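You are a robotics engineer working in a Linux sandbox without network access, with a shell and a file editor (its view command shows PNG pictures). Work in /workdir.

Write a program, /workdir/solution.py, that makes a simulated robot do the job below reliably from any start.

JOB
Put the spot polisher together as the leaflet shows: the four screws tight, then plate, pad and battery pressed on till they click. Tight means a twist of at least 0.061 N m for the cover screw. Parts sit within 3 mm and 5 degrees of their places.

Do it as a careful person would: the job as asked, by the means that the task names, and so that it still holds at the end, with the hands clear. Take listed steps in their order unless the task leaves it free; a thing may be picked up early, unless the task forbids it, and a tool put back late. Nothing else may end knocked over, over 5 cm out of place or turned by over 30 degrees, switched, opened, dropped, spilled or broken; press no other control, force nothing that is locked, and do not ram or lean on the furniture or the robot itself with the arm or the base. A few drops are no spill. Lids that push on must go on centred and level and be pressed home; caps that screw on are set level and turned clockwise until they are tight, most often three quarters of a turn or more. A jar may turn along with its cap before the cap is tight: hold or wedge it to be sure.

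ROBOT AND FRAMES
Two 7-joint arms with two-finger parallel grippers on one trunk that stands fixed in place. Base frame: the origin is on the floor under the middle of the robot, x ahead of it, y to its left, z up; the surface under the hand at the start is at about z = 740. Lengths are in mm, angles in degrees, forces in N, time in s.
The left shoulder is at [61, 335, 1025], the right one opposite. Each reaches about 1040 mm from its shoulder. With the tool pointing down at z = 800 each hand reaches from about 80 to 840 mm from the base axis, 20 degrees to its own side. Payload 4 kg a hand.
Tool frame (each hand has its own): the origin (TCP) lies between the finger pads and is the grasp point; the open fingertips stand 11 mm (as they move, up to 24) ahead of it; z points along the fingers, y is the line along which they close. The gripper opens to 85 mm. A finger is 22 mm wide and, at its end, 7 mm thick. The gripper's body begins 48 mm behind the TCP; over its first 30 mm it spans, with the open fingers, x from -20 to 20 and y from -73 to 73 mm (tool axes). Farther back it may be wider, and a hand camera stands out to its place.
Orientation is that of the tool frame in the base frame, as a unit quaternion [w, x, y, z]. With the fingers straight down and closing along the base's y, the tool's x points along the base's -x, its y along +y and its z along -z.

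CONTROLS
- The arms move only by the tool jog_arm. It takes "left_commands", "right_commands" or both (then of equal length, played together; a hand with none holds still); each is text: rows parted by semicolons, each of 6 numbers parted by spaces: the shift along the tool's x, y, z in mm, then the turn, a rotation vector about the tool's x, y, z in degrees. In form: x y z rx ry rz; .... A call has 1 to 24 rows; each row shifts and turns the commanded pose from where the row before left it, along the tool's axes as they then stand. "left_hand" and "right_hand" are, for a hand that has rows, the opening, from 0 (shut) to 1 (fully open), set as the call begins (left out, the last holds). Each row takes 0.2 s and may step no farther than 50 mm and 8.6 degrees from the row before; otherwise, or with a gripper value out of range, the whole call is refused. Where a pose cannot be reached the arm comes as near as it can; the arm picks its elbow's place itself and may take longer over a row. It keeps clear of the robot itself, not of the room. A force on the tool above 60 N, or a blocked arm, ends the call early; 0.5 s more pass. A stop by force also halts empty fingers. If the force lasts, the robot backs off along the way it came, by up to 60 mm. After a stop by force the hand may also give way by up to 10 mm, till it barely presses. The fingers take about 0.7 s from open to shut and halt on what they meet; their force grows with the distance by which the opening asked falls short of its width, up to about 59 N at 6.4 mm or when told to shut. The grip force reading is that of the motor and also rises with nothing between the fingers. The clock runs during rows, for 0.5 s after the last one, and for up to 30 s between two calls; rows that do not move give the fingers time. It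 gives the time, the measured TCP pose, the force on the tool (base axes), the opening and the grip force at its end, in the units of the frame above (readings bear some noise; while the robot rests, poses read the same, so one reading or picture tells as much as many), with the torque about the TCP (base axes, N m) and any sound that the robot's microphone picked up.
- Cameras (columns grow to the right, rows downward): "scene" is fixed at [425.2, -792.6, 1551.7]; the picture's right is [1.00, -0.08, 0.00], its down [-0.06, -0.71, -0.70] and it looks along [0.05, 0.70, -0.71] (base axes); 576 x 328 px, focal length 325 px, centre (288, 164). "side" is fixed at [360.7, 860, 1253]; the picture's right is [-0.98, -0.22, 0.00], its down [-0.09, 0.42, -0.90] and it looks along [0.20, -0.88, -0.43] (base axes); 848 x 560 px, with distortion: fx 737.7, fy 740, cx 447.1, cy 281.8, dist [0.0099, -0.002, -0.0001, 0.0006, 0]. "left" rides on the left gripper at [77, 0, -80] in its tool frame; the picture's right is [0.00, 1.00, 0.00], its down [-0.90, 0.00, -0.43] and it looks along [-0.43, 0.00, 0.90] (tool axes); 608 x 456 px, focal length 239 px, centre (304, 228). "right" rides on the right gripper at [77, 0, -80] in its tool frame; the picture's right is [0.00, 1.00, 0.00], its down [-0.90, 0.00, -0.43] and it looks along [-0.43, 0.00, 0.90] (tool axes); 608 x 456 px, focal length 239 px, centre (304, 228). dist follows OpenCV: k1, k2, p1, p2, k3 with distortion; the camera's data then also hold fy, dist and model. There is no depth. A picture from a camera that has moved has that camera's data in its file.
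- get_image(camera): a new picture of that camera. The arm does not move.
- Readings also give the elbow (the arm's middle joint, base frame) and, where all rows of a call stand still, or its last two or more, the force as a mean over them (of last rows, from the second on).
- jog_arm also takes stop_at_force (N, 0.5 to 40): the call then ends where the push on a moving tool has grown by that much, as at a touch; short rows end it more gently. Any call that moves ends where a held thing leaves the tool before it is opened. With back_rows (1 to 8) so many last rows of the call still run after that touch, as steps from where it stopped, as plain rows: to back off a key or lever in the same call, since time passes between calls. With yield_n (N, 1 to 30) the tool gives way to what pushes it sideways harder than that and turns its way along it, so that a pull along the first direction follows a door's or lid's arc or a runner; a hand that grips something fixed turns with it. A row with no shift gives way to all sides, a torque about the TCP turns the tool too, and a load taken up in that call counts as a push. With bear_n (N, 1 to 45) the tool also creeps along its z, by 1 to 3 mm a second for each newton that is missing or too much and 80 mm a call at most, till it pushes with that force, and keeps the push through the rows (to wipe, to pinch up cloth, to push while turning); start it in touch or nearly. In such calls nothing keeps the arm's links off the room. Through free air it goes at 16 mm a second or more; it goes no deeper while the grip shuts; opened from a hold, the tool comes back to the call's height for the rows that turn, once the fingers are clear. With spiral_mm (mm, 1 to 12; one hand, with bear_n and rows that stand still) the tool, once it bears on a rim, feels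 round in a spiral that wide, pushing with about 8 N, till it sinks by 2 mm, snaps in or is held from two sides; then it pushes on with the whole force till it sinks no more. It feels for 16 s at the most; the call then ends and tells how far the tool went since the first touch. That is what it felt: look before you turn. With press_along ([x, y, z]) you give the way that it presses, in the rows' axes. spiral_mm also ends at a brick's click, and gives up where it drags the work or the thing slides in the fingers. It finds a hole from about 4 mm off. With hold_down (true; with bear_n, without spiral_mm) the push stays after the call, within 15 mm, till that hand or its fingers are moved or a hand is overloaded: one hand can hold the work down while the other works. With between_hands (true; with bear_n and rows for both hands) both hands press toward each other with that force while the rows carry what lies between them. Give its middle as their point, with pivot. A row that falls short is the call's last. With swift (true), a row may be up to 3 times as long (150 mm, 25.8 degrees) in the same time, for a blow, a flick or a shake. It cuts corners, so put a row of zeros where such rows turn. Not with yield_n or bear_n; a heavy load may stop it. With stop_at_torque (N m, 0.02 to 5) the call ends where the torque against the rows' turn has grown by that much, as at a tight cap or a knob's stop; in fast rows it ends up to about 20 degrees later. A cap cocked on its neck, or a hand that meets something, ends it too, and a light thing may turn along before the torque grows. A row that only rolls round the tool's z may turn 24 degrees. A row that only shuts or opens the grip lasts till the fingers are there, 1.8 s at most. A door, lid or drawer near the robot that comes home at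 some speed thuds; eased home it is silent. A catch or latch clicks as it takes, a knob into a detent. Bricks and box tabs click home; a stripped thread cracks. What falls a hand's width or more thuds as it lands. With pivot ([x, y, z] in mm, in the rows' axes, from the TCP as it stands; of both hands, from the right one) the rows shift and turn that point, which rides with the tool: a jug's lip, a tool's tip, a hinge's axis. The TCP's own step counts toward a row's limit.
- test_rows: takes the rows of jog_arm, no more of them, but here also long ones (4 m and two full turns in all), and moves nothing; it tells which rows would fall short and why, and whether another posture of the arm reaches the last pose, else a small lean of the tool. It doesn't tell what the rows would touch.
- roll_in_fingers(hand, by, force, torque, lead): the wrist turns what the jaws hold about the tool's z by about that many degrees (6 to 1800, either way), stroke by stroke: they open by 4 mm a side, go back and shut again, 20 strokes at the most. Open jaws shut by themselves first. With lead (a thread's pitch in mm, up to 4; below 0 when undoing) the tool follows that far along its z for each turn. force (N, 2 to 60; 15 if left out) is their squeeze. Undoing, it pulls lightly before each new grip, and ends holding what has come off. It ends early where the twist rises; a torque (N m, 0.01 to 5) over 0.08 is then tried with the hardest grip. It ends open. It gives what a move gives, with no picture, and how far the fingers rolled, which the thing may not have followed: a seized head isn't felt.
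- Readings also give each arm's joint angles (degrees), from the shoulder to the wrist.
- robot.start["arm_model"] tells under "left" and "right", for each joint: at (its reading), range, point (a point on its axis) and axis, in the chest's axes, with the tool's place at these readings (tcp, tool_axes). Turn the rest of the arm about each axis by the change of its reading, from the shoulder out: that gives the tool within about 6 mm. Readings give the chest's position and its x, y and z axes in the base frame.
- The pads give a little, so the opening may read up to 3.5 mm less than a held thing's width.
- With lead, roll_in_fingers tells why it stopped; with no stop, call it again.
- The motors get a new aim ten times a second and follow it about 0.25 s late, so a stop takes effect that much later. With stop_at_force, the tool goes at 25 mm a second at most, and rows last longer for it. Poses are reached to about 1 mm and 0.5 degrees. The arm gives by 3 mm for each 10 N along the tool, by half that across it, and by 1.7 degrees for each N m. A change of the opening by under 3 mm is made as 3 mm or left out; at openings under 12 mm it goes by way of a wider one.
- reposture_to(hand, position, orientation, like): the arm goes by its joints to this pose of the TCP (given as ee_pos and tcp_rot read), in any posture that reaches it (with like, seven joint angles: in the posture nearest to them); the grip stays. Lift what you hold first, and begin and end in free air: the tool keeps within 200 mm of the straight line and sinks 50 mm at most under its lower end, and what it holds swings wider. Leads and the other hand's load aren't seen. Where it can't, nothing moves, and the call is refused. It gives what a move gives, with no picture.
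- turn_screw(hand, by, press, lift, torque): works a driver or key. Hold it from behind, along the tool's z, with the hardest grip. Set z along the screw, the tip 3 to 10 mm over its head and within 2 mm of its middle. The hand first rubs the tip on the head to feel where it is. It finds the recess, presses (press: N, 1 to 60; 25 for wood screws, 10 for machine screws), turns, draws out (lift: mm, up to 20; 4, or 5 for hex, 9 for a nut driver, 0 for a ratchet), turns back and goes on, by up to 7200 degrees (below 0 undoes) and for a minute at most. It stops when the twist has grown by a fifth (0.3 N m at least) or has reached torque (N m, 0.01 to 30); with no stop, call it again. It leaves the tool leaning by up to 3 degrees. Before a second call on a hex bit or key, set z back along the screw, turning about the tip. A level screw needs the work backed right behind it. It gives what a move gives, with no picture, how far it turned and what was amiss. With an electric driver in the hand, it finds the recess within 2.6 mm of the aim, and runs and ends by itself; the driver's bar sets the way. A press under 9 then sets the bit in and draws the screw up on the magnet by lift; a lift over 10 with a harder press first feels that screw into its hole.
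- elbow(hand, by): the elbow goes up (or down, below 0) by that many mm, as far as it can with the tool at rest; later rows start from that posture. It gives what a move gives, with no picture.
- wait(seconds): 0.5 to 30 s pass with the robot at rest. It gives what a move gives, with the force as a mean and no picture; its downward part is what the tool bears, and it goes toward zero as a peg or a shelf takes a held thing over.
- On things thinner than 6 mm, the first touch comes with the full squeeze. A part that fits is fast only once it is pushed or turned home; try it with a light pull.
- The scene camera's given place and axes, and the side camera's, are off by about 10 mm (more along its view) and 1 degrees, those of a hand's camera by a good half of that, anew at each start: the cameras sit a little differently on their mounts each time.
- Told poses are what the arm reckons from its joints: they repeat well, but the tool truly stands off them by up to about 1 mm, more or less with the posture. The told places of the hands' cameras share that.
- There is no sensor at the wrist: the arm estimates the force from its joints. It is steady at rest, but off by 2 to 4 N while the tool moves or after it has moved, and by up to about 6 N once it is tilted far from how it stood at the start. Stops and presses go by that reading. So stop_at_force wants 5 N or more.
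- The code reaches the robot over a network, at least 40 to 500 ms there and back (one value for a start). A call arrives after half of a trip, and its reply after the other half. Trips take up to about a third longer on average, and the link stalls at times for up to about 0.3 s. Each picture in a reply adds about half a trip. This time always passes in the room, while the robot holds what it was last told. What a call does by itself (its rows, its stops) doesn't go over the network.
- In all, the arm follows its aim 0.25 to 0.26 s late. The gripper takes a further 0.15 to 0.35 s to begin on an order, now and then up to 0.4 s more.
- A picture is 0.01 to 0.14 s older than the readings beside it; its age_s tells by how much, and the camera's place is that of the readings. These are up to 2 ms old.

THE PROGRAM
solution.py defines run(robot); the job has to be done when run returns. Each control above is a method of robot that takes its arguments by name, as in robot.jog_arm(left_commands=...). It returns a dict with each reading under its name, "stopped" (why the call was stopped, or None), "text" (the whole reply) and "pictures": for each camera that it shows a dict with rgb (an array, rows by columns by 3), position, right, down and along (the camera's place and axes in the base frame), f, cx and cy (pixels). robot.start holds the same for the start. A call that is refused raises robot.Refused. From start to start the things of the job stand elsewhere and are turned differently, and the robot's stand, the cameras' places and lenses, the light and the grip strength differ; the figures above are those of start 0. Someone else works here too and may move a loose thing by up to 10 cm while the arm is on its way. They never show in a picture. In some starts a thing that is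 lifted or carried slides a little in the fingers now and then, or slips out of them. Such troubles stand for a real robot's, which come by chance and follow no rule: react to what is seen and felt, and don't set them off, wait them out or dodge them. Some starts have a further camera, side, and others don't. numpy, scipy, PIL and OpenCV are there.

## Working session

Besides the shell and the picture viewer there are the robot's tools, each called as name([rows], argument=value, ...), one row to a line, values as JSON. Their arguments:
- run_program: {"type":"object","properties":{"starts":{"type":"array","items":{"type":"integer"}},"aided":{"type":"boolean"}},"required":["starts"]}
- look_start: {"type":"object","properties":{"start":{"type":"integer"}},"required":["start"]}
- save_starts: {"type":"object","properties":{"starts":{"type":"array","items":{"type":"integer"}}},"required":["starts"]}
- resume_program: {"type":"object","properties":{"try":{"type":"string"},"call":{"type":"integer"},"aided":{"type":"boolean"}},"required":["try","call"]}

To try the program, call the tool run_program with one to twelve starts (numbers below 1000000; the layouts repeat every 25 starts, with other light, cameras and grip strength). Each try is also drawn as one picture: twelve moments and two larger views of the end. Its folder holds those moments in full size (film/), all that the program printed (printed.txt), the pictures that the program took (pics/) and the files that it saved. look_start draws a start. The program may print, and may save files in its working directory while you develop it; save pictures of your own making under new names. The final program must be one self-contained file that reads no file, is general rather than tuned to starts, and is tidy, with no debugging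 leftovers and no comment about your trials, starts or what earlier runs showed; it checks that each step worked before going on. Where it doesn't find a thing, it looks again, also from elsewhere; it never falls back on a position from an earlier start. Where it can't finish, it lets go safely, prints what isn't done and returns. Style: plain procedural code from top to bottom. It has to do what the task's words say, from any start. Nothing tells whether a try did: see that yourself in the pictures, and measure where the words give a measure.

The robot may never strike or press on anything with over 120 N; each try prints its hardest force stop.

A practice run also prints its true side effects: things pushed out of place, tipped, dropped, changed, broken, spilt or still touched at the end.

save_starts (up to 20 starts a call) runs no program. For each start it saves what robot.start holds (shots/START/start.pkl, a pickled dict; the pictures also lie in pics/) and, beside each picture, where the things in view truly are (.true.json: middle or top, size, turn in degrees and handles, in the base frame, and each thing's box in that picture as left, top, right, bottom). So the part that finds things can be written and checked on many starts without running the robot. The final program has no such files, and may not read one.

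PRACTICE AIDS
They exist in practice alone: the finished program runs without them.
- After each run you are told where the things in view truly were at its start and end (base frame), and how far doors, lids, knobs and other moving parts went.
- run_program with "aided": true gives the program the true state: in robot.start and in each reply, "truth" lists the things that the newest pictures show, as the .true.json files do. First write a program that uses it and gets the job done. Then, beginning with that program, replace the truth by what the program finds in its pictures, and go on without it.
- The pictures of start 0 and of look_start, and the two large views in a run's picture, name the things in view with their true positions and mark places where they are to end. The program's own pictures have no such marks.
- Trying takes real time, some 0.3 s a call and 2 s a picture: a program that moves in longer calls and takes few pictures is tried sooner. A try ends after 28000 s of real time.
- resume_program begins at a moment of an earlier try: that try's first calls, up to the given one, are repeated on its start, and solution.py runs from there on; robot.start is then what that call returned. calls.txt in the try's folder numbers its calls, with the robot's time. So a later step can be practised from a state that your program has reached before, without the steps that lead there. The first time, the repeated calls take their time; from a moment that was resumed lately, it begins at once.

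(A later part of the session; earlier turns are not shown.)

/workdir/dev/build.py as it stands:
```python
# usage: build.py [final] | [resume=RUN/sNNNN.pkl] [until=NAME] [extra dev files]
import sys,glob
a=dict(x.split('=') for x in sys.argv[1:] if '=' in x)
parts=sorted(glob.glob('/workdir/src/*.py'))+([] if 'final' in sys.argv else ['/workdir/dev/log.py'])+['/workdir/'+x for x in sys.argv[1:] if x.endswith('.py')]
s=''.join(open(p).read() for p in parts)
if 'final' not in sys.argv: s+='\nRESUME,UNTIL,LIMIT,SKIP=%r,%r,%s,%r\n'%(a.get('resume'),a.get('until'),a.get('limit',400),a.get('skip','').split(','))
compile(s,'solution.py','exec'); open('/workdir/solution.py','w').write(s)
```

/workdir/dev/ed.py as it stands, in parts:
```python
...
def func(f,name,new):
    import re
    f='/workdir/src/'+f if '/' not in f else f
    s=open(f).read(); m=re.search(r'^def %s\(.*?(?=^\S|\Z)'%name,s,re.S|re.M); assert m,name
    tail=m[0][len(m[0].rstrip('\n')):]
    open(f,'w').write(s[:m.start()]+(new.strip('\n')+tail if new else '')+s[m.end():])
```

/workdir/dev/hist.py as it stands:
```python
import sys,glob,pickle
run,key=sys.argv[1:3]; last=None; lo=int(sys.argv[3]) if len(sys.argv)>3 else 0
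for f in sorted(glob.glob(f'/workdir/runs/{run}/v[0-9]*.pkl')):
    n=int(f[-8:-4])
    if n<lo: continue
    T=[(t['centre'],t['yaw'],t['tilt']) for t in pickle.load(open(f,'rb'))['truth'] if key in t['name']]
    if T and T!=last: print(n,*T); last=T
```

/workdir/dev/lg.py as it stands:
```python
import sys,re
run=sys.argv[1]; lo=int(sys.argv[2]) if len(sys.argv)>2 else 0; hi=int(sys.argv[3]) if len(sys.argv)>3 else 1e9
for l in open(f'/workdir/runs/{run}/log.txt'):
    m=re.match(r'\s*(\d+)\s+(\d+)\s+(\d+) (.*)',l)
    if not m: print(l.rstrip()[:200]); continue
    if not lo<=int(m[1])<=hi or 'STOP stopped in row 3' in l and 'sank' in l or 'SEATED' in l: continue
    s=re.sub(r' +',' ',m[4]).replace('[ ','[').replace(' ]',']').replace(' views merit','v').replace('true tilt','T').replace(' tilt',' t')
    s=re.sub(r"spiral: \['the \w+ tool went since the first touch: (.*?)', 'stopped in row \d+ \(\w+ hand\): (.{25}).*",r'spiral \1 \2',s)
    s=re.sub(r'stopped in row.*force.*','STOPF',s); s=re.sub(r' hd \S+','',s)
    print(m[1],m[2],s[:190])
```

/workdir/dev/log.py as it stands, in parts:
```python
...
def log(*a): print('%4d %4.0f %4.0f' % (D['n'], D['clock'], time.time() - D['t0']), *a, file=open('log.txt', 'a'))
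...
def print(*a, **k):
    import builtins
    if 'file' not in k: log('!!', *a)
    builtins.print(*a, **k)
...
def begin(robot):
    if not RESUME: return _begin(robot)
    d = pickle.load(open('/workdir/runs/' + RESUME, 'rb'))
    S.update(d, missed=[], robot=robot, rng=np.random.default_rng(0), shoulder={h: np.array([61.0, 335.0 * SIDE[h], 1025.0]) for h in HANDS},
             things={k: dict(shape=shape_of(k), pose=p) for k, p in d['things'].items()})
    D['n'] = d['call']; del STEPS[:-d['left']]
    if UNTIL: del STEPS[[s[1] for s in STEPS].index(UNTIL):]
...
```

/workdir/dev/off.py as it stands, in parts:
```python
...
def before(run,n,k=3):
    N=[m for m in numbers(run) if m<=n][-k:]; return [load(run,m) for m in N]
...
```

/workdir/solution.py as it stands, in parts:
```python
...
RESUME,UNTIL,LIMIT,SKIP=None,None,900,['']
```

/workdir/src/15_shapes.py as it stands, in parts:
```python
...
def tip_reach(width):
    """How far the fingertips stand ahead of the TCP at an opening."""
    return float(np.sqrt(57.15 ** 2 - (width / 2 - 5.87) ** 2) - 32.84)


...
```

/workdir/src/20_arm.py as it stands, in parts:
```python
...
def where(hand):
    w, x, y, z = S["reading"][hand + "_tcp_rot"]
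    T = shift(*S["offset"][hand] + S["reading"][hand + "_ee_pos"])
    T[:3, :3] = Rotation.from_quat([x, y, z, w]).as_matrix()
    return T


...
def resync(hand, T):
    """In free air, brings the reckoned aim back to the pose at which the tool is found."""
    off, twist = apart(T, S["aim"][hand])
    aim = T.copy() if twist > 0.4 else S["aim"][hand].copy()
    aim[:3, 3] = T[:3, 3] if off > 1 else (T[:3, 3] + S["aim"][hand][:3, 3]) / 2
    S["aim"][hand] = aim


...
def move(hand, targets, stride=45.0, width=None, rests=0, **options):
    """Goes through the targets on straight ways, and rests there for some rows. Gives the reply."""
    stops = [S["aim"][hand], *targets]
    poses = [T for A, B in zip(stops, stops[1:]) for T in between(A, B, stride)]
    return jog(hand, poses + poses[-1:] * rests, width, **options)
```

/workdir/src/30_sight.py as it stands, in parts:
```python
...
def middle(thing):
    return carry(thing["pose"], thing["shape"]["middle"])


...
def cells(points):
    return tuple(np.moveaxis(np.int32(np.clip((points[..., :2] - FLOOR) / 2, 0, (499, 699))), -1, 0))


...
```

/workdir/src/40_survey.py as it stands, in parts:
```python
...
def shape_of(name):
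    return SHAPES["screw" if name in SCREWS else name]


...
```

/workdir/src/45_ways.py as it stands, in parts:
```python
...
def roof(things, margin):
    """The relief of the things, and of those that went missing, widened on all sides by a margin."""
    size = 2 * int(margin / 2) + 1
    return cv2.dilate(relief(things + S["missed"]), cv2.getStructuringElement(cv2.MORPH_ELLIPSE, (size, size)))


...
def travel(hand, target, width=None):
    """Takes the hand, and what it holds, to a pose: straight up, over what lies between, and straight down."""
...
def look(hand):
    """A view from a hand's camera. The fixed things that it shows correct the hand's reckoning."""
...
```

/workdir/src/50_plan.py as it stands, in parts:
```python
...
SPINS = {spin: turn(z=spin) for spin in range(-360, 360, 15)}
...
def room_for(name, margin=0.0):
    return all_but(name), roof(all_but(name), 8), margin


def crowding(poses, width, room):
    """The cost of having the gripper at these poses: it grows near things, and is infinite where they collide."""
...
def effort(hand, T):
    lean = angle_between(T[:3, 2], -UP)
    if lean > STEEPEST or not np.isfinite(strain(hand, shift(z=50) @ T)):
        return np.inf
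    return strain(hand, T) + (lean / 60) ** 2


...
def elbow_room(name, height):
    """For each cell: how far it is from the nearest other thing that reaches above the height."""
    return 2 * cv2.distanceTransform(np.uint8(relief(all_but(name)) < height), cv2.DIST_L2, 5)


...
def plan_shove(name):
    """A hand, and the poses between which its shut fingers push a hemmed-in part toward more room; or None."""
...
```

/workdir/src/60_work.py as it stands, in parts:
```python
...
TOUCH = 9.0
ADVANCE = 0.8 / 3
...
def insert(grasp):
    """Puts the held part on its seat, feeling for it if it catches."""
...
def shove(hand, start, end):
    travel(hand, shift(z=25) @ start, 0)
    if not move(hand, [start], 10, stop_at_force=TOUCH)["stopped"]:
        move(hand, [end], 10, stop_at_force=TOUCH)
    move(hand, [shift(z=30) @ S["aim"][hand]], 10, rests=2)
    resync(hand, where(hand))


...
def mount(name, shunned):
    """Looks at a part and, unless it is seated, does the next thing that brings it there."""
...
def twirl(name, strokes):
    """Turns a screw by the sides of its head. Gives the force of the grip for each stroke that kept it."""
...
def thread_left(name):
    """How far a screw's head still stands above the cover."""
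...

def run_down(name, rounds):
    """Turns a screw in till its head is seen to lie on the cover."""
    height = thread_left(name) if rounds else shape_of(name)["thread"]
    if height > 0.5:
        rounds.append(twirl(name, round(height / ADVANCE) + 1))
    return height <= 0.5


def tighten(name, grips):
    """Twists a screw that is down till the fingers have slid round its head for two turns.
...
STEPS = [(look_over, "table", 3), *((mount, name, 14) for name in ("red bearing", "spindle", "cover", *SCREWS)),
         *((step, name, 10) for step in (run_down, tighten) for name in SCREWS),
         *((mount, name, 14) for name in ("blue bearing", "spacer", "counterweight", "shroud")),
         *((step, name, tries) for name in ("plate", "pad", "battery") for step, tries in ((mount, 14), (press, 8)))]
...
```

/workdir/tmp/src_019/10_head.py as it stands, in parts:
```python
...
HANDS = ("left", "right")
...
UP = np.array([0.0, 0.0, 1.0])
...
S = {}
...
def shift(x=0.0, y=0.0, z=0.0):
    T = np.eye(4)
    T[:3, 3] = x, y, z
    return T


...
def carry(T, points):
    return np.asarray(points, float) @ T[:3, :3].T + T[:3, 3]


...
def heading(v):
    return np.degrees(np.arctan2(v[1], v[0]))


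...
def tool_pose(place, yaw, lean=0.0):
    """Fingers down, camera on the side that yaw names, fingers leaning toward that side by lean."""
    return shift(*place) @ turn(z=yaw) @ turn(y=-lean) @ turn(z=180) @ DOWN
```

View /workdir/tmp/a.png

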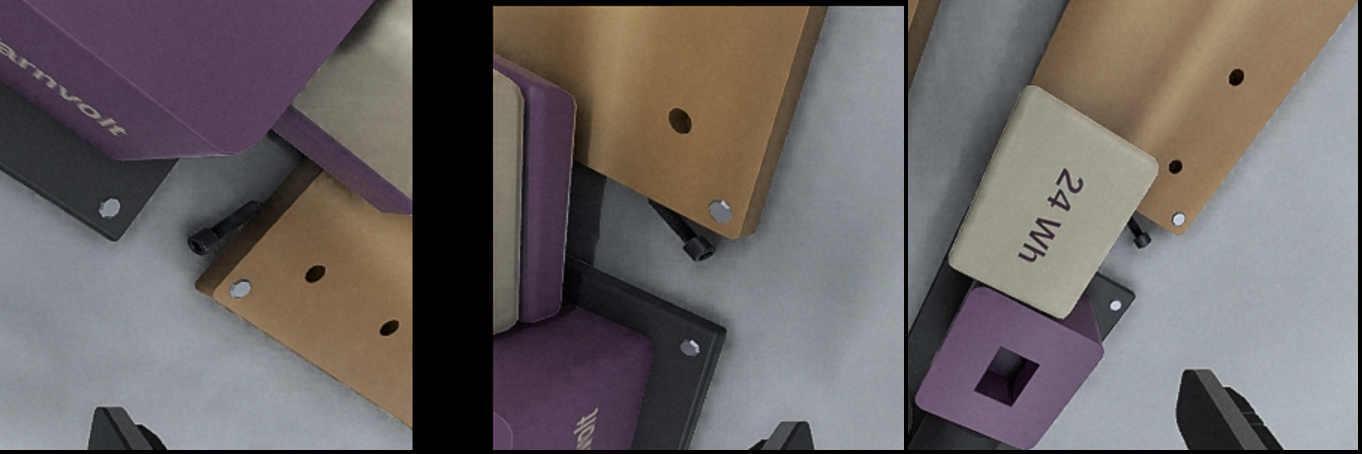

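```bash
cd /workdir; python3 dev/lg.py 024_start21 190 290 | grep -v "hold slid" | cut -c1-170 | head -30; python3 dev/hist.py 024_start21 screw | cut -c1-200 | head -20
```

```text
196 466  seen screw 2 3v 0.58 [406.8 -28.1 745.] t 84.0 yaw 79.0 | err [0.8 -0.1 2.] T 83 yaw 60.0 2s
196 466  plan left STAGE w8 pitch-80 lean4 x-0.0 d2.0 o28/20 c10.9 [509.8 184.3 743.7] 34s
202 512  took merit 0.75 w 8.0 g 52.7 short [0. 0. 0.] offset [-0.7 -0. -0.1]
204 516  lower from 12 high -1.0 [-0.5 -0.2] F [-2.2, -0.3, 2.9] 
214 536  seen screw 2 3v 0.72 [499.7 190.2 744.7] t 84.0 yaw 162.9 | err [0.7 0.2 1.7] T 83 yaw 37.0 2s
214 536  plan right w8 pitch-30 lean54 x-8.5 d3.0 o28/20 c6.5 [553.6 66.4 800.9] 1s
220 556  took merit 0.60 w 8.0 g 53.0 short [0. 0. 0.] offset [0.2 0.2 0.3]
224 565  lower from 18 high 0.1 [0.2 0.3] F [-0.9, 0.3, -0.9] 
233 581  seen screw 2 3v 0.56 [553.7 66.5 807.4] t 2.1 yaw 150.0 | err [0.7 -0.5 0.4] T 0 yaw 168.0 1s
233 581 == mount screw 3
241 594  seen screw 3 3v 0.72 [455.9 -160.6 744.2] t 84.0 yaw 112.4 | err [-1.1 -0.6 1.2] T 83 yaw -142.0 2s
241 594  plan right w8 pitch-30 lean54 x-8.5 d3.0 o28/20 c7.4 [553.6 12.4 800.9] 1s
246 607  took merit 0.68 w 8.0 g 52.6 short [0. 0. 0.] offset [0.2 0.1 1.]
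249 612  lower from 18 high 8.2 [0. 0.6] F [-0.7, 0.1, -1.3] STOPF
250 622  spiral [-0.1, -0.4, -0.8] it sank and bears again, 
258 634  seen screw 3 3v 0.57 [553.7 11.8 807.8] t 1.6 yaw -90.0 | err [0.7 -1.2 0.8] T 0 yaw -106.0 1s
258 634 == mount screw 4
267 650  seen screw 4 3v 0.64 [553.3 -257.3 745.2] t 84.0 yaw 155.6 | err [0.3 0.7 2.2] T 83 yaw 42.0 2s
267 650  no plan
267 650  no plan
267 650 !! there is no way to get at the screw 4; trying again
275 695  seen screw 4 3v 0.67 [553.3 -257.3 745.2] t 84.0 yaw 73.5 | err [0.3 0.7 2.2] T 83 yaw 42.0 2s
275 695  no plan
275 695  no plan
275 695 !! there is no way to get at the screw 4; trying again
282 735  seen screw 4 3v 0.68 [553.3 -257.3 745.2] t 84.0 yaw 152.9 | err [0.3 0.7 2.2] T 83 yaw 42.0 1s
282 735  no plan
282 735  no plan
282 735 !! there is no way to get at the screw 4; trying again
7 ([484.0, -298.0, 743.0], 115.0, 83) ([457.0, -160.0, 743.0], -142.0, 83) ([553.0, -258.0, 743.0], 42.0, 83)
11 ([658.0, -32.0, 743.0], -174.0, 83) ([484.0, -298.0, 743.0], 115.0, 83) ([457.0, -160.0, 743.0], -142.0, 83) ([553.0, -258.0, 743.0], 42.0, 83)
17 ([484.0, -298.0, 743.0], 115.0, 83) ([457.0, -160.0, 743.0], -142.0, 83) ([553.0, -258.0, 743.0], 42.0, 83)
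22 ([658.0, -32.0, 743.0], -174.0, 83) ([484.0, -298.0, 743.0], 115.0, 83) ([457.0, -160.0, 743.0], -142.0, 83) ([553.0, -258.0, 743.0], 42.0, 83)
24 ([484.0, -298.0, 743.0], 115.0, 83) ([457.0, -160.0, 743.0], -142.0, 83) ([553.0, -258.0, 743.0], 42.0, 83)
26 ([658.0, -32.0, 743.0], -174.0, 83) ([484.0, -298.0, 743.0], 115.0, 83) ([457.0, -160.0, 743.0], -142.0, 83) ([553.0, -258.0, 743.0], 42.0, 83)
30 ([484.0, -298.0, 743.0], 115.0, 83) ([457.0, -160.0, 743.0], -142.0, 83) ([553.0, -258.0, 743.0], 42.0, 83)
41 ([658.0, -32.0, 743.0], -174.0, 83) ([484.0, -298.0, 743.0], 115.0, 83) ([457.0, -160.0, 743.0], -142.0, 83) ([553.0, -258.0, 743.0], 42.0, 83)
59 ([484.0, -298.0, 743.0], 115.0, 83) ([457.0, -160.0, 743.0], -142.0, 83) ([553.0, -258.0, 743.0], 42.0, 83)
62 ([658.0, -32.0, 743.0], -174.0, 83) ([484.0, -298.0, 743.0], 115.0, 83) ([457.0, -160.0, 743.0], -142.0, 83) ([553.0, -258.0, 743.0], 42.0, 83)
66 ([484.0, -298.0, 743.0], 115.0, 83) ([457.0, -160.0, 743.0], -142.0, 83) ([553.0, -258.0, 743.0], 42.0, 83)
74 ([658.0, -32.0, 743.0], -174.0, 83) ([484.0, -298.0, 743.0], 115.0, 83) ([457.0, -160.0, 743.0], -142.0, 83) ([553.0, -258.0, 743.0], 42.0, 83)
116 ([484.0, -298.0, 743.0], 115.0, 83) ([457.0, -160.0, 743.0], -142.0, 83) ([553.0, -258.0, 743.0], 42.0, 83)
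133 ([494.0, -305.0, 743.0], -58.0, 83) ([457.0, -160.0, 743.0], -142.0, 83) ([553.0, -258.0, 743.0], 42.0, 83)
148 ([606.0, 13.0, 829.0], 136.0, 1) ([457.0, -160.0, 743.0], -142.0, 83) ([553.0, -258.0, 743.0], 42.0, 83)
154 ([658.0, -32.0, 743.0], -174.0, 83) ([607.0, 13.0, 807.0], 141.0, 0) ([457.0, -160.0, 743.0], -142.0, 83) ([553.0, -258.0, 743.0], 42.0, 83)
174 ([556.0, 66.0, 828.0], -172.0, 3) ([607.0, 13.0, 807.0], 141.0, 0) ([457.0, -160.0, 743.0], -142.0, 83) ([553.0, -258.0, 743.0], 42.0, 83)
181 ([406.0, -28.0, 743.0], 60.0, 83) ([607.0, 13.0, 807.0], 141.0, 0) ([457.0, -160.0, 743.0], -142.0, 83) ([553.0, -258.0, 743.0], 42.0, 83)
209 ([499.0, 190.0, 743.0], 37.0, 83) ([607.0, 13.0, 807.0], 141.0, 0) ([457.0, -160.0, 743.0], -142.0, 83) ([553.0, -258.0, 743.0], 42.0, 83)
223 ([553.0, 66.0, 830.0], 165.0, 1) ([607.0, 13.0, 807.0], 141.0, 0) ([457.0, -160.0, 743.0], -142.0, 83) ([553.0, -258.0, 743.0], 42.0, 83)
```

```bash
cd /workdir; cat > tmp/e1.py <<'E'
import sys; sys.path.insert(0,'dev'); from ed import *
func('src/50_plan.py','plan_shove','''def plan_shove(name):
    """A hand, and the poses between which its shut fingers push or drag a hemmed-in part toward more room; or None."""
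    thing, room, choices = S["things"][name], room_for(name, 0.8), []
    skin = carry(thing["pose"], thing["shape"]["skin"])
    floor, peak = skin[:, 2].min(), skin[skin[:, 2] > skin[:, 2].max() - 0.7].mean(axis=0)
    clear = elbow_room(name, floor + 2.5)
    for bearing in range(0, 360, 15):
        step = SPINS[bearing][:3, 0]
        spare = [clear[cells(skin + length * step)].min() for length in (0, 12, 24, 36)]
        behind = middle(thing) + (((skin - middle(thing)) @ step).min() - 16) * step
        touches = [(abs(side) / 6, (*(behind + side * np.cross(UP, step))[:2], floor + 1.2 + lean / 6), lean, False)
                   for lean in (0, 15, 30) for side in (0, -6, 6)] + [(4, peak - 2.5 * UP, 0, True)]
        for hand, yaw, (cost, place, lean, on_top) in itertools.product(HANDS, range(0, 360, 30), touches):
            T = tool_pose(place, yaw, lean) @ shift(z=-tip_reach(0))
            if min(spare) >= spare[0] - 2:
                cost += effort(hand, T) + effort(hand, shift(*45 * step) @ T) + step[0] - min(spare[-1], 30) / 4
                choices.append((cost, hand, T, step, on_top))
    for cost, hand, T, step, on_top in sorted(choices, key=lambda choice: choice[0]):
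        poses = [shift(*length * step + rise * UP) @ T for length in (0, 15, 30, 45) for rise in (0, 30)]
        if np.isfinite(cost) and np.isfinite(crowding(poses, 0, room)):
            if on_top or np.isfinite(crowding(poses[:2], 0, ([thing], roof([thing], 8), 0))):
                return hand, poses[0], poses[-2]
    return None
''')
func('src/60_work.py','shove','''def shove(hand, start, end):
    travel(hand, shift(z=25) @ start, 0)
    look(hand)
    move(hand, [start], 10, rests=2, stop_at_force=TOUCH)
    if where(hand)[2, 3] < start[2, 3] + 3.5:
        move(hand, [end], 10, stop_at_force=1.5 * TOUCH)
    move(hand, [shift(z=30) @ S["aim"][hand]], 10, rests=2)
    resync(hand, where(hand))
''')
E
python3 tmp/e1.py
cat > tmp/t21.py <<'E'
exec(open('/workdir/dev/off.py').read())
V=before('024_start21',267,3)
t=time.time(); p=plan_shove('screw 4'); print(time.time()-t, p and (p[0],p[1][:3,3],p[2][:3,3],heading(p[1][:3,0]),p[1][2,2]))
E
python3 tmp/t21.py; python3 dev/build.py resume=024_start21/s0258.pkl limit=900
```

```text
2.612222671508789 ('right', array([ 545.38, -254.2 ,  770.71]), array([ 501.91, -242.55,  770.71]), np.float64(-7.016709298534876e-15), np.float64(-1.0))
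```

resume_program(try="024_start21", call=258, aided=true)

```text
start 21: the program ran to its end; ended at 957 s after 167 calls; force stops 0; side effects: none; picture: runs/025_start21/film.png
truly, at the start (base frame, mm): small red bearing middle [507.0, -71.0, 746.0], turned -82.0 degrees; spindle gear middle [808.0, -272.0, 780.0], turned -93.0 degrees; gear cover middle [666.0, 205.0, 751.0], turned 179.0 degrees; large blue bearing middle [775.0, -35.0, 747.0], turned -144.0 degrees; spindle spacer middle [698.0, 12.0, 744.0], turned -85.0 degrees; brass counterweight middle [386.0, 141.0, 746.0], turned -44.0 degrees; head shroud middle [688.0, 89.0, 761.0], turned -76.0 degrees; cover screw middle [658.0, -32.0, 743.0], turned -174.0 degrees; cover screw middle [484.0, -298.0, 743.0], turned 115.0 degrees; cover screw middle [457.0, -160.0, 743.0], turned -142.0 degrees; cover screw middle [553.0, -258.0, 743.0], turned 42.0 degrees; backing plate middle [711.0, 342.0, 755.0], turned -139.0 degrees; spot pad middle [685.0, -105.0, 751.0], turned -175.0 degrees; slim battery pack middle [599.0, -250.0, 769.0], turned 92.0 degrees; tee hex key middle [605.0, -395.0, 797.0], turned -90.0 degrees
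truly, at the end (base frame, mm): small red bearing middle [580.0, 41.0, 788.0], turned -76.0 degrees; spindle gear middle [581.0, 40.0, 825.0], turned -50.0 degrees; gear cover middle [580.0, 40.0, 814.0], turned -180.0 degrees; large blue bearing middle [775.0, -35.0, 747.0], turned -144.0 degrees; spindle spacer middle [698.0, 12.0, 744.0], turned -85.0 degrees; brass counterweight middle [386.0, 141.0, 746.0], turned -44.0 degrees; head shroud middle [688.0, 89.0, 761.0], turned -76.0 degrees; cover screw middle [553.0, 67.0, 806.0], turned 162.0 degrees; cover screw middle [607.0, 13.0, 806.0], turned 157.0 degrees; cover screw middle [553.0, 13.0, 806.0], turned -107.0 degrees; cover screw middle [553.0, -258.0, 743.0], turned 42.0 degrees; backing plate middle [711.0, 342.0, 755.0], turned -139.0 degrees; spot pad middle [685.0, -105.0, 751.0], turned -175.0 degrees; slim battery pack middle [599.0, -250.0, 769.0], turned 92.0 degrees; tee hex key middle [605.0, -395.0, 797.0], turned -90.0 degrees
Stopped: the work on the screw 4 does not check out. Not done: tighten screw 4, mount blue bearing, mount spacer, mount counterweight, mount shroud, mount plate, press plate, mount pad, press pad, mount battery, press battery.
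```

```bash
cd /workdir; python3 dev/lg.py 025_start21 | cut -c1-170 | head -40; cat dev/build.py
```

```text
258 0 == run_down screw 4
267 651  twirled 0 of 20 grips [] [42.0]
276 667  thread left -0.50 [553.2 -257.3 793.4] t 84.0 yaw 155.6 | err [0.2 0.7 50.4] T 83 yaw 42.0
276 667 == tighten screw 1
298 721  twirled 6 of 6 grips (51.9, 53.2) [157.0]
298 721 == tighten screw 2
320 766  twirled 6 of 6 grips (52.3, 53.1) [162.0]
320 766 == tighten screw 3
342 821  twirled 6 of 6 grips (52.4, 52.7) [-107.0]
342 821 == tighten screw 4
351 834  twirled 0 of 6 grips [] [42.0]
359 846  twirled 0 of 6 grips [] [42.0]
367 859  twirled 0 of 6 grips [] [42.0]
375 871  twirled 0 of 6 grips [] [42.0]
383 884  twirled 0 of 6 grips [] [42.0]
391 897  twirled 0 of 6 grips [] [42.0]
399 910  twirled 0 of 6 grips [] [42.0]
407 923  twirled 0 of 6 grips [] [42.0]
415 936  twirled 0 of 6 grips [] [42.0]
423 950  twirled 0 of 6 grips [] [42.0]
423 950 !! Stopped: the work on the screw 4 does not check out. Not done: tighten screw 4, mount blue bearing, mount spacer, mount counterweight, mount shroud, mount plat
# usage: build.py [final] | [resume=RUN/sNNNN.pkl] [until=NAME] [extra dev files]
import sys,glob
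a=dict(x.split('=') for x in sys.argv[1:] if '=' in x)
parts=sorted(glob.glob('/workdir/src/*.py'))+([] if 'final' in sys.argv else ['/workdir/dev/log.py'])+['/workdir/'+x for x in sys.argv[1:] if x.endswith('.py')]
s=''.join(open(p).read() for p in parts)
if 'final' not in sys.argv: s+='\nRESUME,UNTIL,LIMIT,SKIP=%r,%r,%s,%r\n'%(a.get('resume'),a.get('until'),a.get('limit',400),a.get('skip','').split(','))
compile(s,'solution.py','exec'); open('/workdir/solution.py','w').write(s)
```

```bash
cd /workdir; cat > tmp/e1.py <<'E'
import sys; sys.path.insert(0,'dev'); from ed import *
func('src/60_work.py','run_down','''def run_down(name, rounds):
    """Turns a screw in till its head is seen to lie on the cover. One that the fingers miss is put in anew."""
    if rounds and not rounds[-1] and not mount(name, []):
        return False
    height = thread_left(name) if rounds and rounds[-1] else shape_of(name)["thread"]
    if height > 0.5:
        rounds.append(twirl(name, round(height / ADVANCE) + 1))
    return height <= 0.5
''')
sub('dev/log.py',"D['n'] = d['call']; del STEPS[:-d['left']]",
"""D['n'] = d['call']; line = [l for l in open('/workdir/runs/' + RESUME.split('/')[0] + '/log.txt') if ' == ' in l and int(l.split()[0]) == d['call']][-1]
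    del STEPS[:['%s %s' % (s[0].__name__, s[1]) for s in STEPS].index(line.split(' == ')[1].strip())]""")
E
python3 tmp/e1.py; python3 dev/build.py resume=024_start21/s0258.pkl limit=900 until=spacer
```

```text
(no output)
```

resume_program(try="024_start21", call=258, aided=true)

```text
start 21: the program ran to its end; ended at 1709 s after 457 calls; force stops 0; side effects: none; picture: runs/026_start21/film.png
truly, at the start (base frame, mm): small red bearing middle [507.0, -71.0, 746.0], turned -82.0 degrees; spindle gear middle [808.0, -272.0, 780.0], turned -93.0 degrees; gear cover middle [666.0, 205.0, 751.0], turned 179.0 degrees; large blue bearing middle [775.0, -35.0, 747.0], turned -144.0 degrees; spindle spacer middle [698.0, 12.0, 744.0], turned -85.0 degrees; brass counterweight middle [386.0, 141.0, 746.0], turned -44.0 degrees; head shroud middle [688.0, 89.0, 761.0], turned -76.0 degrees; cover screw middle [658.0, -32.0, 743.0], turned -174.0 degrees; cover screw middle [484.0, -298.0, 743.0], turned 115.0 degrees; cover screw middle [457.0, -160.0, 743.0], turned -142.0 degrees; cover screw middle [553.0, -258.0, 743.0], turned 42.0 degrees; backing plate middle [711.0, 342.0, 755.0], turned -139.0 degrees; spot pad middle [685.0, -105.0, 751.0], turned -175.0 degrees; slim battery pack middle [599.0, -250.0, 769.0], turned 92.0 degrees; tee hex key middle [605.0, -395.0, 797.0], turned -90.0 degrees
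truly, at the end (base frame, mm): spindle gear middle [580.0, 40.0, 825.0], turned -50.0 degrees; gear cover middle [580.0, 40.0, 814.0], turned 180.0 degrees; spindle spacer middle [698.0, 12.0, 744.0], turned -85.0 degrees; brass counterweight middle [386.0, 141.0, 746.0], turned -44.0 degrees; head shroud middle [688.0, 89.0, 761.0], turned -76.0 degrees; cover screw middle [553.0, 67.0, 802.0], turned 131.0 degrees; cover screw middle [607.0, 13.0, 802.0], turned 104.0 degrees; cover screw middle [553.0, 13.0, 802.0], turned -153.0 degrees; cover screw middle [607.0, 67.0, 802.0], turned 74.0 degrees; backing plate middle [711.0, 342.0, 755.0], turned -139.0 degrees; spot pad middle [685.0, -105.0, 751.0], turned -175.0 degrees; slim battery pack middle [599.0, -250.0, 769.0], turned 92.0 degrees; tee hex key middle [605.0, -395.0, 797.0], turned -90.0 degrees
The spot polisher is assembled.
```

```bash
cd /workdir; python3 dev/lg.py 026_start21 | cut -c1-170 | grep -v "hold slid" | head -70; python3 dev/hist.py 026_start21 screw 500 | cut -c1-200
```

```text
258 0 == mount screw 4
267 649  seen screw 4 3v 0.63 [553.3 -257.3 745.2] t 84.0 yaw 155.5 | err [0.3 0.7 2.2] T 83 yaw 42.0 2s
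267 649  no plan
273 687  shoved right [545.6 -254.4 770.8] [502.1 -242.8 770.8] [502.1 -243.1 800.8]
282 704  seen screw 4 3v 0.55 [552.5 -258.2 745.6] t 84.0 yaw 158.6 | err [0.5 0.8 2.6] T 83 yaw -89.0 2s
282 704  no plan
288 734  shoved right [544.7 -255.6 771.2] [505.7 -233.1 771.2] [505.7 -232.9 801.2]
298 752  seen screw 4 3v 0.58 [534.4 -252.3 752.4] t 179.3 yaw -173.9 1s
306 763  seen screw 4 3v 0.56 [534.6 -252.1 752.1] t 179.4 yaw -173.9 1s
306 763  plan left STAGE w5 pitch-150 lean30 x-8.7 d-12.2 o25/17 c16.4 [505.4 199.4 753.1] 42s
313 811  took merit 0.65 w 4.0 g 48.6 short [0. 0. 0.] offset [0.2 0.7 -0.1]
315 816  lower from 12 high -1.3 [0.3 -0.2] F [-2.1, -1.0, 0.5] 
326 837  seen screw 4 3v 0.62 [497.3 193.2 745.1] t 84.0 yaw 149.7 | err [0.3 -0.8 2.1] T 84 yaw 146.0 1s
326 837  plan left w8 pitch-30 lean54 x-8.5 d3.0 o28/20 c6.8 [607.6 66.4 800.9] 1s
332 851  took merit 0.55 w 8.0 g 52.8 short [0. 0. 0.] offset [-0.4 1. 0.2]
335 857  lower from 18 high -0.2 [0.3 0.3] F [-1.0, -0.3, 1.1] 
344 872  seen screw 4 3v 0.56 [607.8 66.3 807.6] t 0.9 yaw 60.0 | err [0.8 -0.7 0.6] T 0 yaw 111.0 1s
344 872 == run_down screw 1
398 1002  twirled 20 of 20 grips (52.2, 53.1) [109.0]
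406 1016  thread left -0.23 [607.8 12.2 803.1] t 0.0 yaw -60.0 | err [0.8 -0.8 1.1] T 0 yaw 109.0
406 1016 == run_down screw 2
459 1139  twirled 20 of 20 grips (52.1, 53.3) [135.0]
467 1151  thread left -0.42 [553.8 66.5 803.] t 0.0 yaw 150.0 | err [0.8 -0.5 1.] T 0 yaw 135.0
467 1151 == run_down screw 3
521 1282  twirled 20 of 20 grips (52.5, 53.3) [-149.0]
529 1293  thread left -0.47 [553.5 12.5 802.9] t 0.0 yaw -90.0 | err [0.5 -0.5 0.9] T 0 yaw -149.0
529 1293 == run_down screw 4
583 1430  twirled 20 of 20 grips (52.2, 53.2) [78.0]
591 1446  thread left -0.59 [607.7 66.2 802.8] t 0.0 yaw 60.0 | err [0.7 -0.8 0.8] T 0 yaw 78.0
591 1446 == tighten screw 1
612 1489  twirled 6 of 6 grips (52.5, 52.9) [104.0]
612 1489 == tighten screw 2
633 1534  twirled 6 of 6 grips (52.3, 53.0) [130.0]
633 1534 == tighten screw 3
654 1582  twirled 6 of 6 grips (52.3, 52.8) [-154.0]
654 1582 == tighten screw 4
673 1620  twirled 4 of 6 grips (52.4, 53.0) [75.0]
685 1642  twirled 2 of 2 grips (52.1, 52.4) [74.0]
685 1642 == mount blue bearing
695 1660  seen blue bearing 3v 0.70 [775. -34.6 748.] t 0.0 yaw -122.6 | err [-0. 0.4 1.] T 0 yaw -144.0 2s
695 1660  plan right w22 pitch20 lean20 x-9.0 d-0.5 o42/34 c4.3 [580.6 39.4 820.4] 7s
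701 1680  took merit 0.86 w 21.2 g 52.7 short [0. 0. 0.] offset [0.2 -0.8 -0.2]
704 1686  lower from 54 high 0.3 [-0.8 0.4] F [-0.2, 2.3, -0.3] 
713 1701  seen blue bearing 3v 0.62 [580.5 39.7 825.4] t 2.5 yaw -150.0 | err [0.5 -0.3 0.4] T 0 yaw -167.0 1s
713 1701 !! The spot polisher is assembled.
521 ([553.0, 67.0, 802.0], 135.0, 0) ([607.0, 13.0, 802.0], 111.0, 0) ([553.0, 13.0, 802.0], -149.0, 0) ([607.0, 67.0, 807.0], 111.0, 0)
526 ([553.0, 67.0, 802.0], 135.0, 0) ([607.0, 13.0, 802.0], 111.0, 0) ([553.0, 13.0, 802.0], -149.0, 0)
529 ([553.0, 67.0, 802.0], 135.0, 0) ([607.0, 13.0, 802.0], 111.0, 0) ([553.0, 13.0, 802.0], -149.0, 0) ([607.0, 67.0, 807.0], 111.0, 0)
583 ([553.0, 67.0, 802.0], 136.0, 0) ([607.0, 13.0, 802.0], 111.0, 0) ([553.0, 13.0, 802.0], -149.0, 0) ([607.0, 67.0, 802.0], 78.0, 0)
612 ([553.0, 67.0, 802.0], 136.0, 0) ([607.0, 13.0, 802.0], 104.0, 0) ([553.0, 13.0, 802.0], -149.0, 0) ([607.0, 67.0, 802.0], 78.0, 0)
633 ([553.0, 67.0, 802.0], 130.0, 0) ([607.0, 13.0, 802.0], 104.0, 0) ([553.0, 13.0, 802.0], -149.0, 0) ([607.0, 67.0, 802.0], 79.0, 0)
654 ([553.0, 67.0, 802.0], 130.0, 0) ([607.0, 13.0, 802.0], 104.0, 0) ([553.0, 13.0, 802.0], -154.0, 0) ([607.0, 67.0, 802.0], 79.0, 0)
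673 ([553.0, 67.0, 802.0], 131.0, 0) ([607.0, 13.0, 802.0], 104.0, 0) ([553.0, 13.0, 802.0], -153.0, 0) ([607.0, 67.0, 802.0], 75.0, 0)
685 ([553.0, 67.0, 802.0], 131.0, 0) ([607.0, 13.0, 802.0], 104.0, 0) ([553.0, 13.0, 802.0], -153.0, 0) ([607.0, 67.0, 802.0], 74.0, 0)
```

```bash
cd /workdir; sed -n 1,200p runs/026_start21/jogs.txt | awk '$1>=268 && $1<=289' | cut -c1-230
```

```text
268 right 1 [  0.   0. -12.   0.   0.   0.] {} aim0 [ 576.4 -207.9  844.9] -> [ 576.4 -208.3  857.6] F [0.0, 0.8, -1.7] w 85.2 0.0 J [ 19.  40.  10.  85.  -8.  56. -67.] 
269 right 14 [ -0.1  53.4  61.1   0.    0.  -60. ] {'right_hand': 0.0} aim0 [ 576.4 -207.9  856.9] -> [ 545.7 -254.3  796.1] F [-0.7, 0.6, -0.5] w 0.0 29.6 J [  5.  42.  -6.  96.   6.  42. -13.] 
271 right 5 [ 0.3 -0.9 25.2  0.   0.   0. ] {'stop_at_force': 9.0} aim0 [ 545.3 -255.4  796. ] -> [ 545.9 -254.2  772.2] F [-2.1, 1.0, 4.2] w 0.0 43.1 J [  6.  45.  -5.  96.   6.  39. -14.] 
272 right 5 [-43.5 -11.6   0.    0.    0.    0. ] {'stop_at_force': 13.5} aim0 [ 545.6 -254.4  770.8] -> [ 502.6 -243.4  770.9] F [-0.5, 0.3, -1.2] w 0.0 29.9 J [  8.  42.  -5. 105.   6.  34. -16.] 
273 right 6 [  0.   0. -30.   0.   0.   0.] {} aim0 [ 502.1 -242.8  770.8] -> [ 502.1 -243.3  800.8] F [-0.5, 1.3, -0.4] w 0.0 29.4 J [  8.  38.  -5. 104.   5.  38. -16.] 
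274 right 2 [  0.    0.  -56.1   0.    0.    0. ] {} aim0 [ 502.1 -243.1  800.8] -> [ 502.9 -243.2  857.5] F [0.2, -1.2, -1.2] w 0.0 30.5 J [  7.  32.  -6. 101.   4.  47. -15.] 
275 right 6 [ 27.3 -26.8  11.9   0.    0.    0. ] {'right_hand': 1.0} aim0 [ 502.1 -243.1  856.9] -> [ 529.8 -216.1  844.9] F [-1.9, 0.5, -0.9] w 85.2 0.0 J [ 10.  37.  -6.  95.   4.  48. -17.] 
277 right 18 [-86.8  14.6  54.4   0.    0.  -90. ] {'right_hand': 1.0} aim0 [ 529.6 -216.   844.6] -> [ 468.4 -292.5  789.8] F [0.0, -0.8, -2.0] w 85.2 0.0 J [-14.  40. -28. 112.  30.  36.  57.] 
279 right 2 [  0.    0.  -54.1   0.    0.    0. ] {} aim0 [ 468.5 -293.   789.8] -> [ 468.  -292.7  844.1] F [-0.2, 1.4, -2.0] w 85.2 0.0 J [-17.  34. -32. 109.  25.  44.  61.] 
280 right 24 [-29.3  34.6   0.    0.    0.   90. ] {'right_hand': 1.0} aim0 [ 468.5 -293.   843.9] -> [ 474.8 -343.   843.9] F [0.1, -0.1, -0.9] w 85.2 0.0 J [ -7.  30.  -7. 109.   5.  41.  -3.] 
281 right 4 [ 0.   0.  53.8  0.   0.   0. ] {} aim0 [ 474.4 -343.1  843.9] -> [ 474.5 -342.6  790.2] F [0.9, 0.1, -0.8] w 85.2 0.2 J [ -6.  36.  -6. 112.   6.  32.  -4.] 
283 right 2 [  0.    0.  -65.7   0.    0.    0. ] {} aim0 [ 474.2 -341.7  791.2] -> [ 474.8 -341.8  857.6] F [0.2, 1.0, -0.7] w 85.2 0.0 J [ -7.  29.  -7. 108.   5.  43.  -3.] 
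284 right 8 [ 70.5 -86.1  60.7   0.    0.    0. ] {'right_hand': 0.0} aim0 [ 474.2 -341.7  856.9] -> [ 544.6 -255.8  796.1] F [1.1, 0.1, -0.8] w 0.0 42.6 J [  5.  42.  -6.  96.   6.  42. -13.] 
286 right 5 [ 0.3 -0.9 24.5  0.   0.   0. ] {'stop_at_force': 9.0} aim0 [ 544.4 -256.5  795.6] -> [ 545.1 -255.2  772.4] F [-1.4, 1.9, 1.7] w 0.0 42.9 J [  5.  45.  -5.  97.   6.  39. -13.] 
287 right 5 [-39.  -22.5   0.    0.    0.    0. ] {'stop_at_force': 13.5} aim0 [ 544.7 -255.6  771.2] -> [ 505.8 -232.9  770.8] F [0.5, 1.2, -2.3] w 0.0 42.3 J [  9.  42.  -5. 104.   6.  34. -17.] 
288 right 6 [  0.   0. -30.   0.   0.   0.] {} aim0 [ 505.7 -233.1  771.2] -> [ 505.8 -232.8  801.2] F [-0.1, -0.2, -1.3] w 0.0 42.4 J [  9.  38.  -5. 103.   5.  39. -17.] 
289 right 2 [  0.    0.  -55.7   0.    0.    0. ] {} aim0 [ 505.7 -232.9  801.2] -> [ 505.  -233.3  856.8] F [0.6, -0.1, -1.9] w 0.0 42.2 J [  7.  33.  -8. 100.   6.  47. -17.] 
```

```bash
cd /workdir; cat > tmp/e1.py <<'E'
import sys; sys.path.insert(0,'dev'); from ed import *
sub('src/50_plan.py','peak - 2.5 * UP','peak - 3.5 * UP')
sub('src/60_work.py','start[2, 3] + 3.5:','start[2, 3] + 4:')
E
python3 tmp/e1.py; python3 dev/build.py skip=tighten,run_down limit=900
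```

```text
(no output)
```

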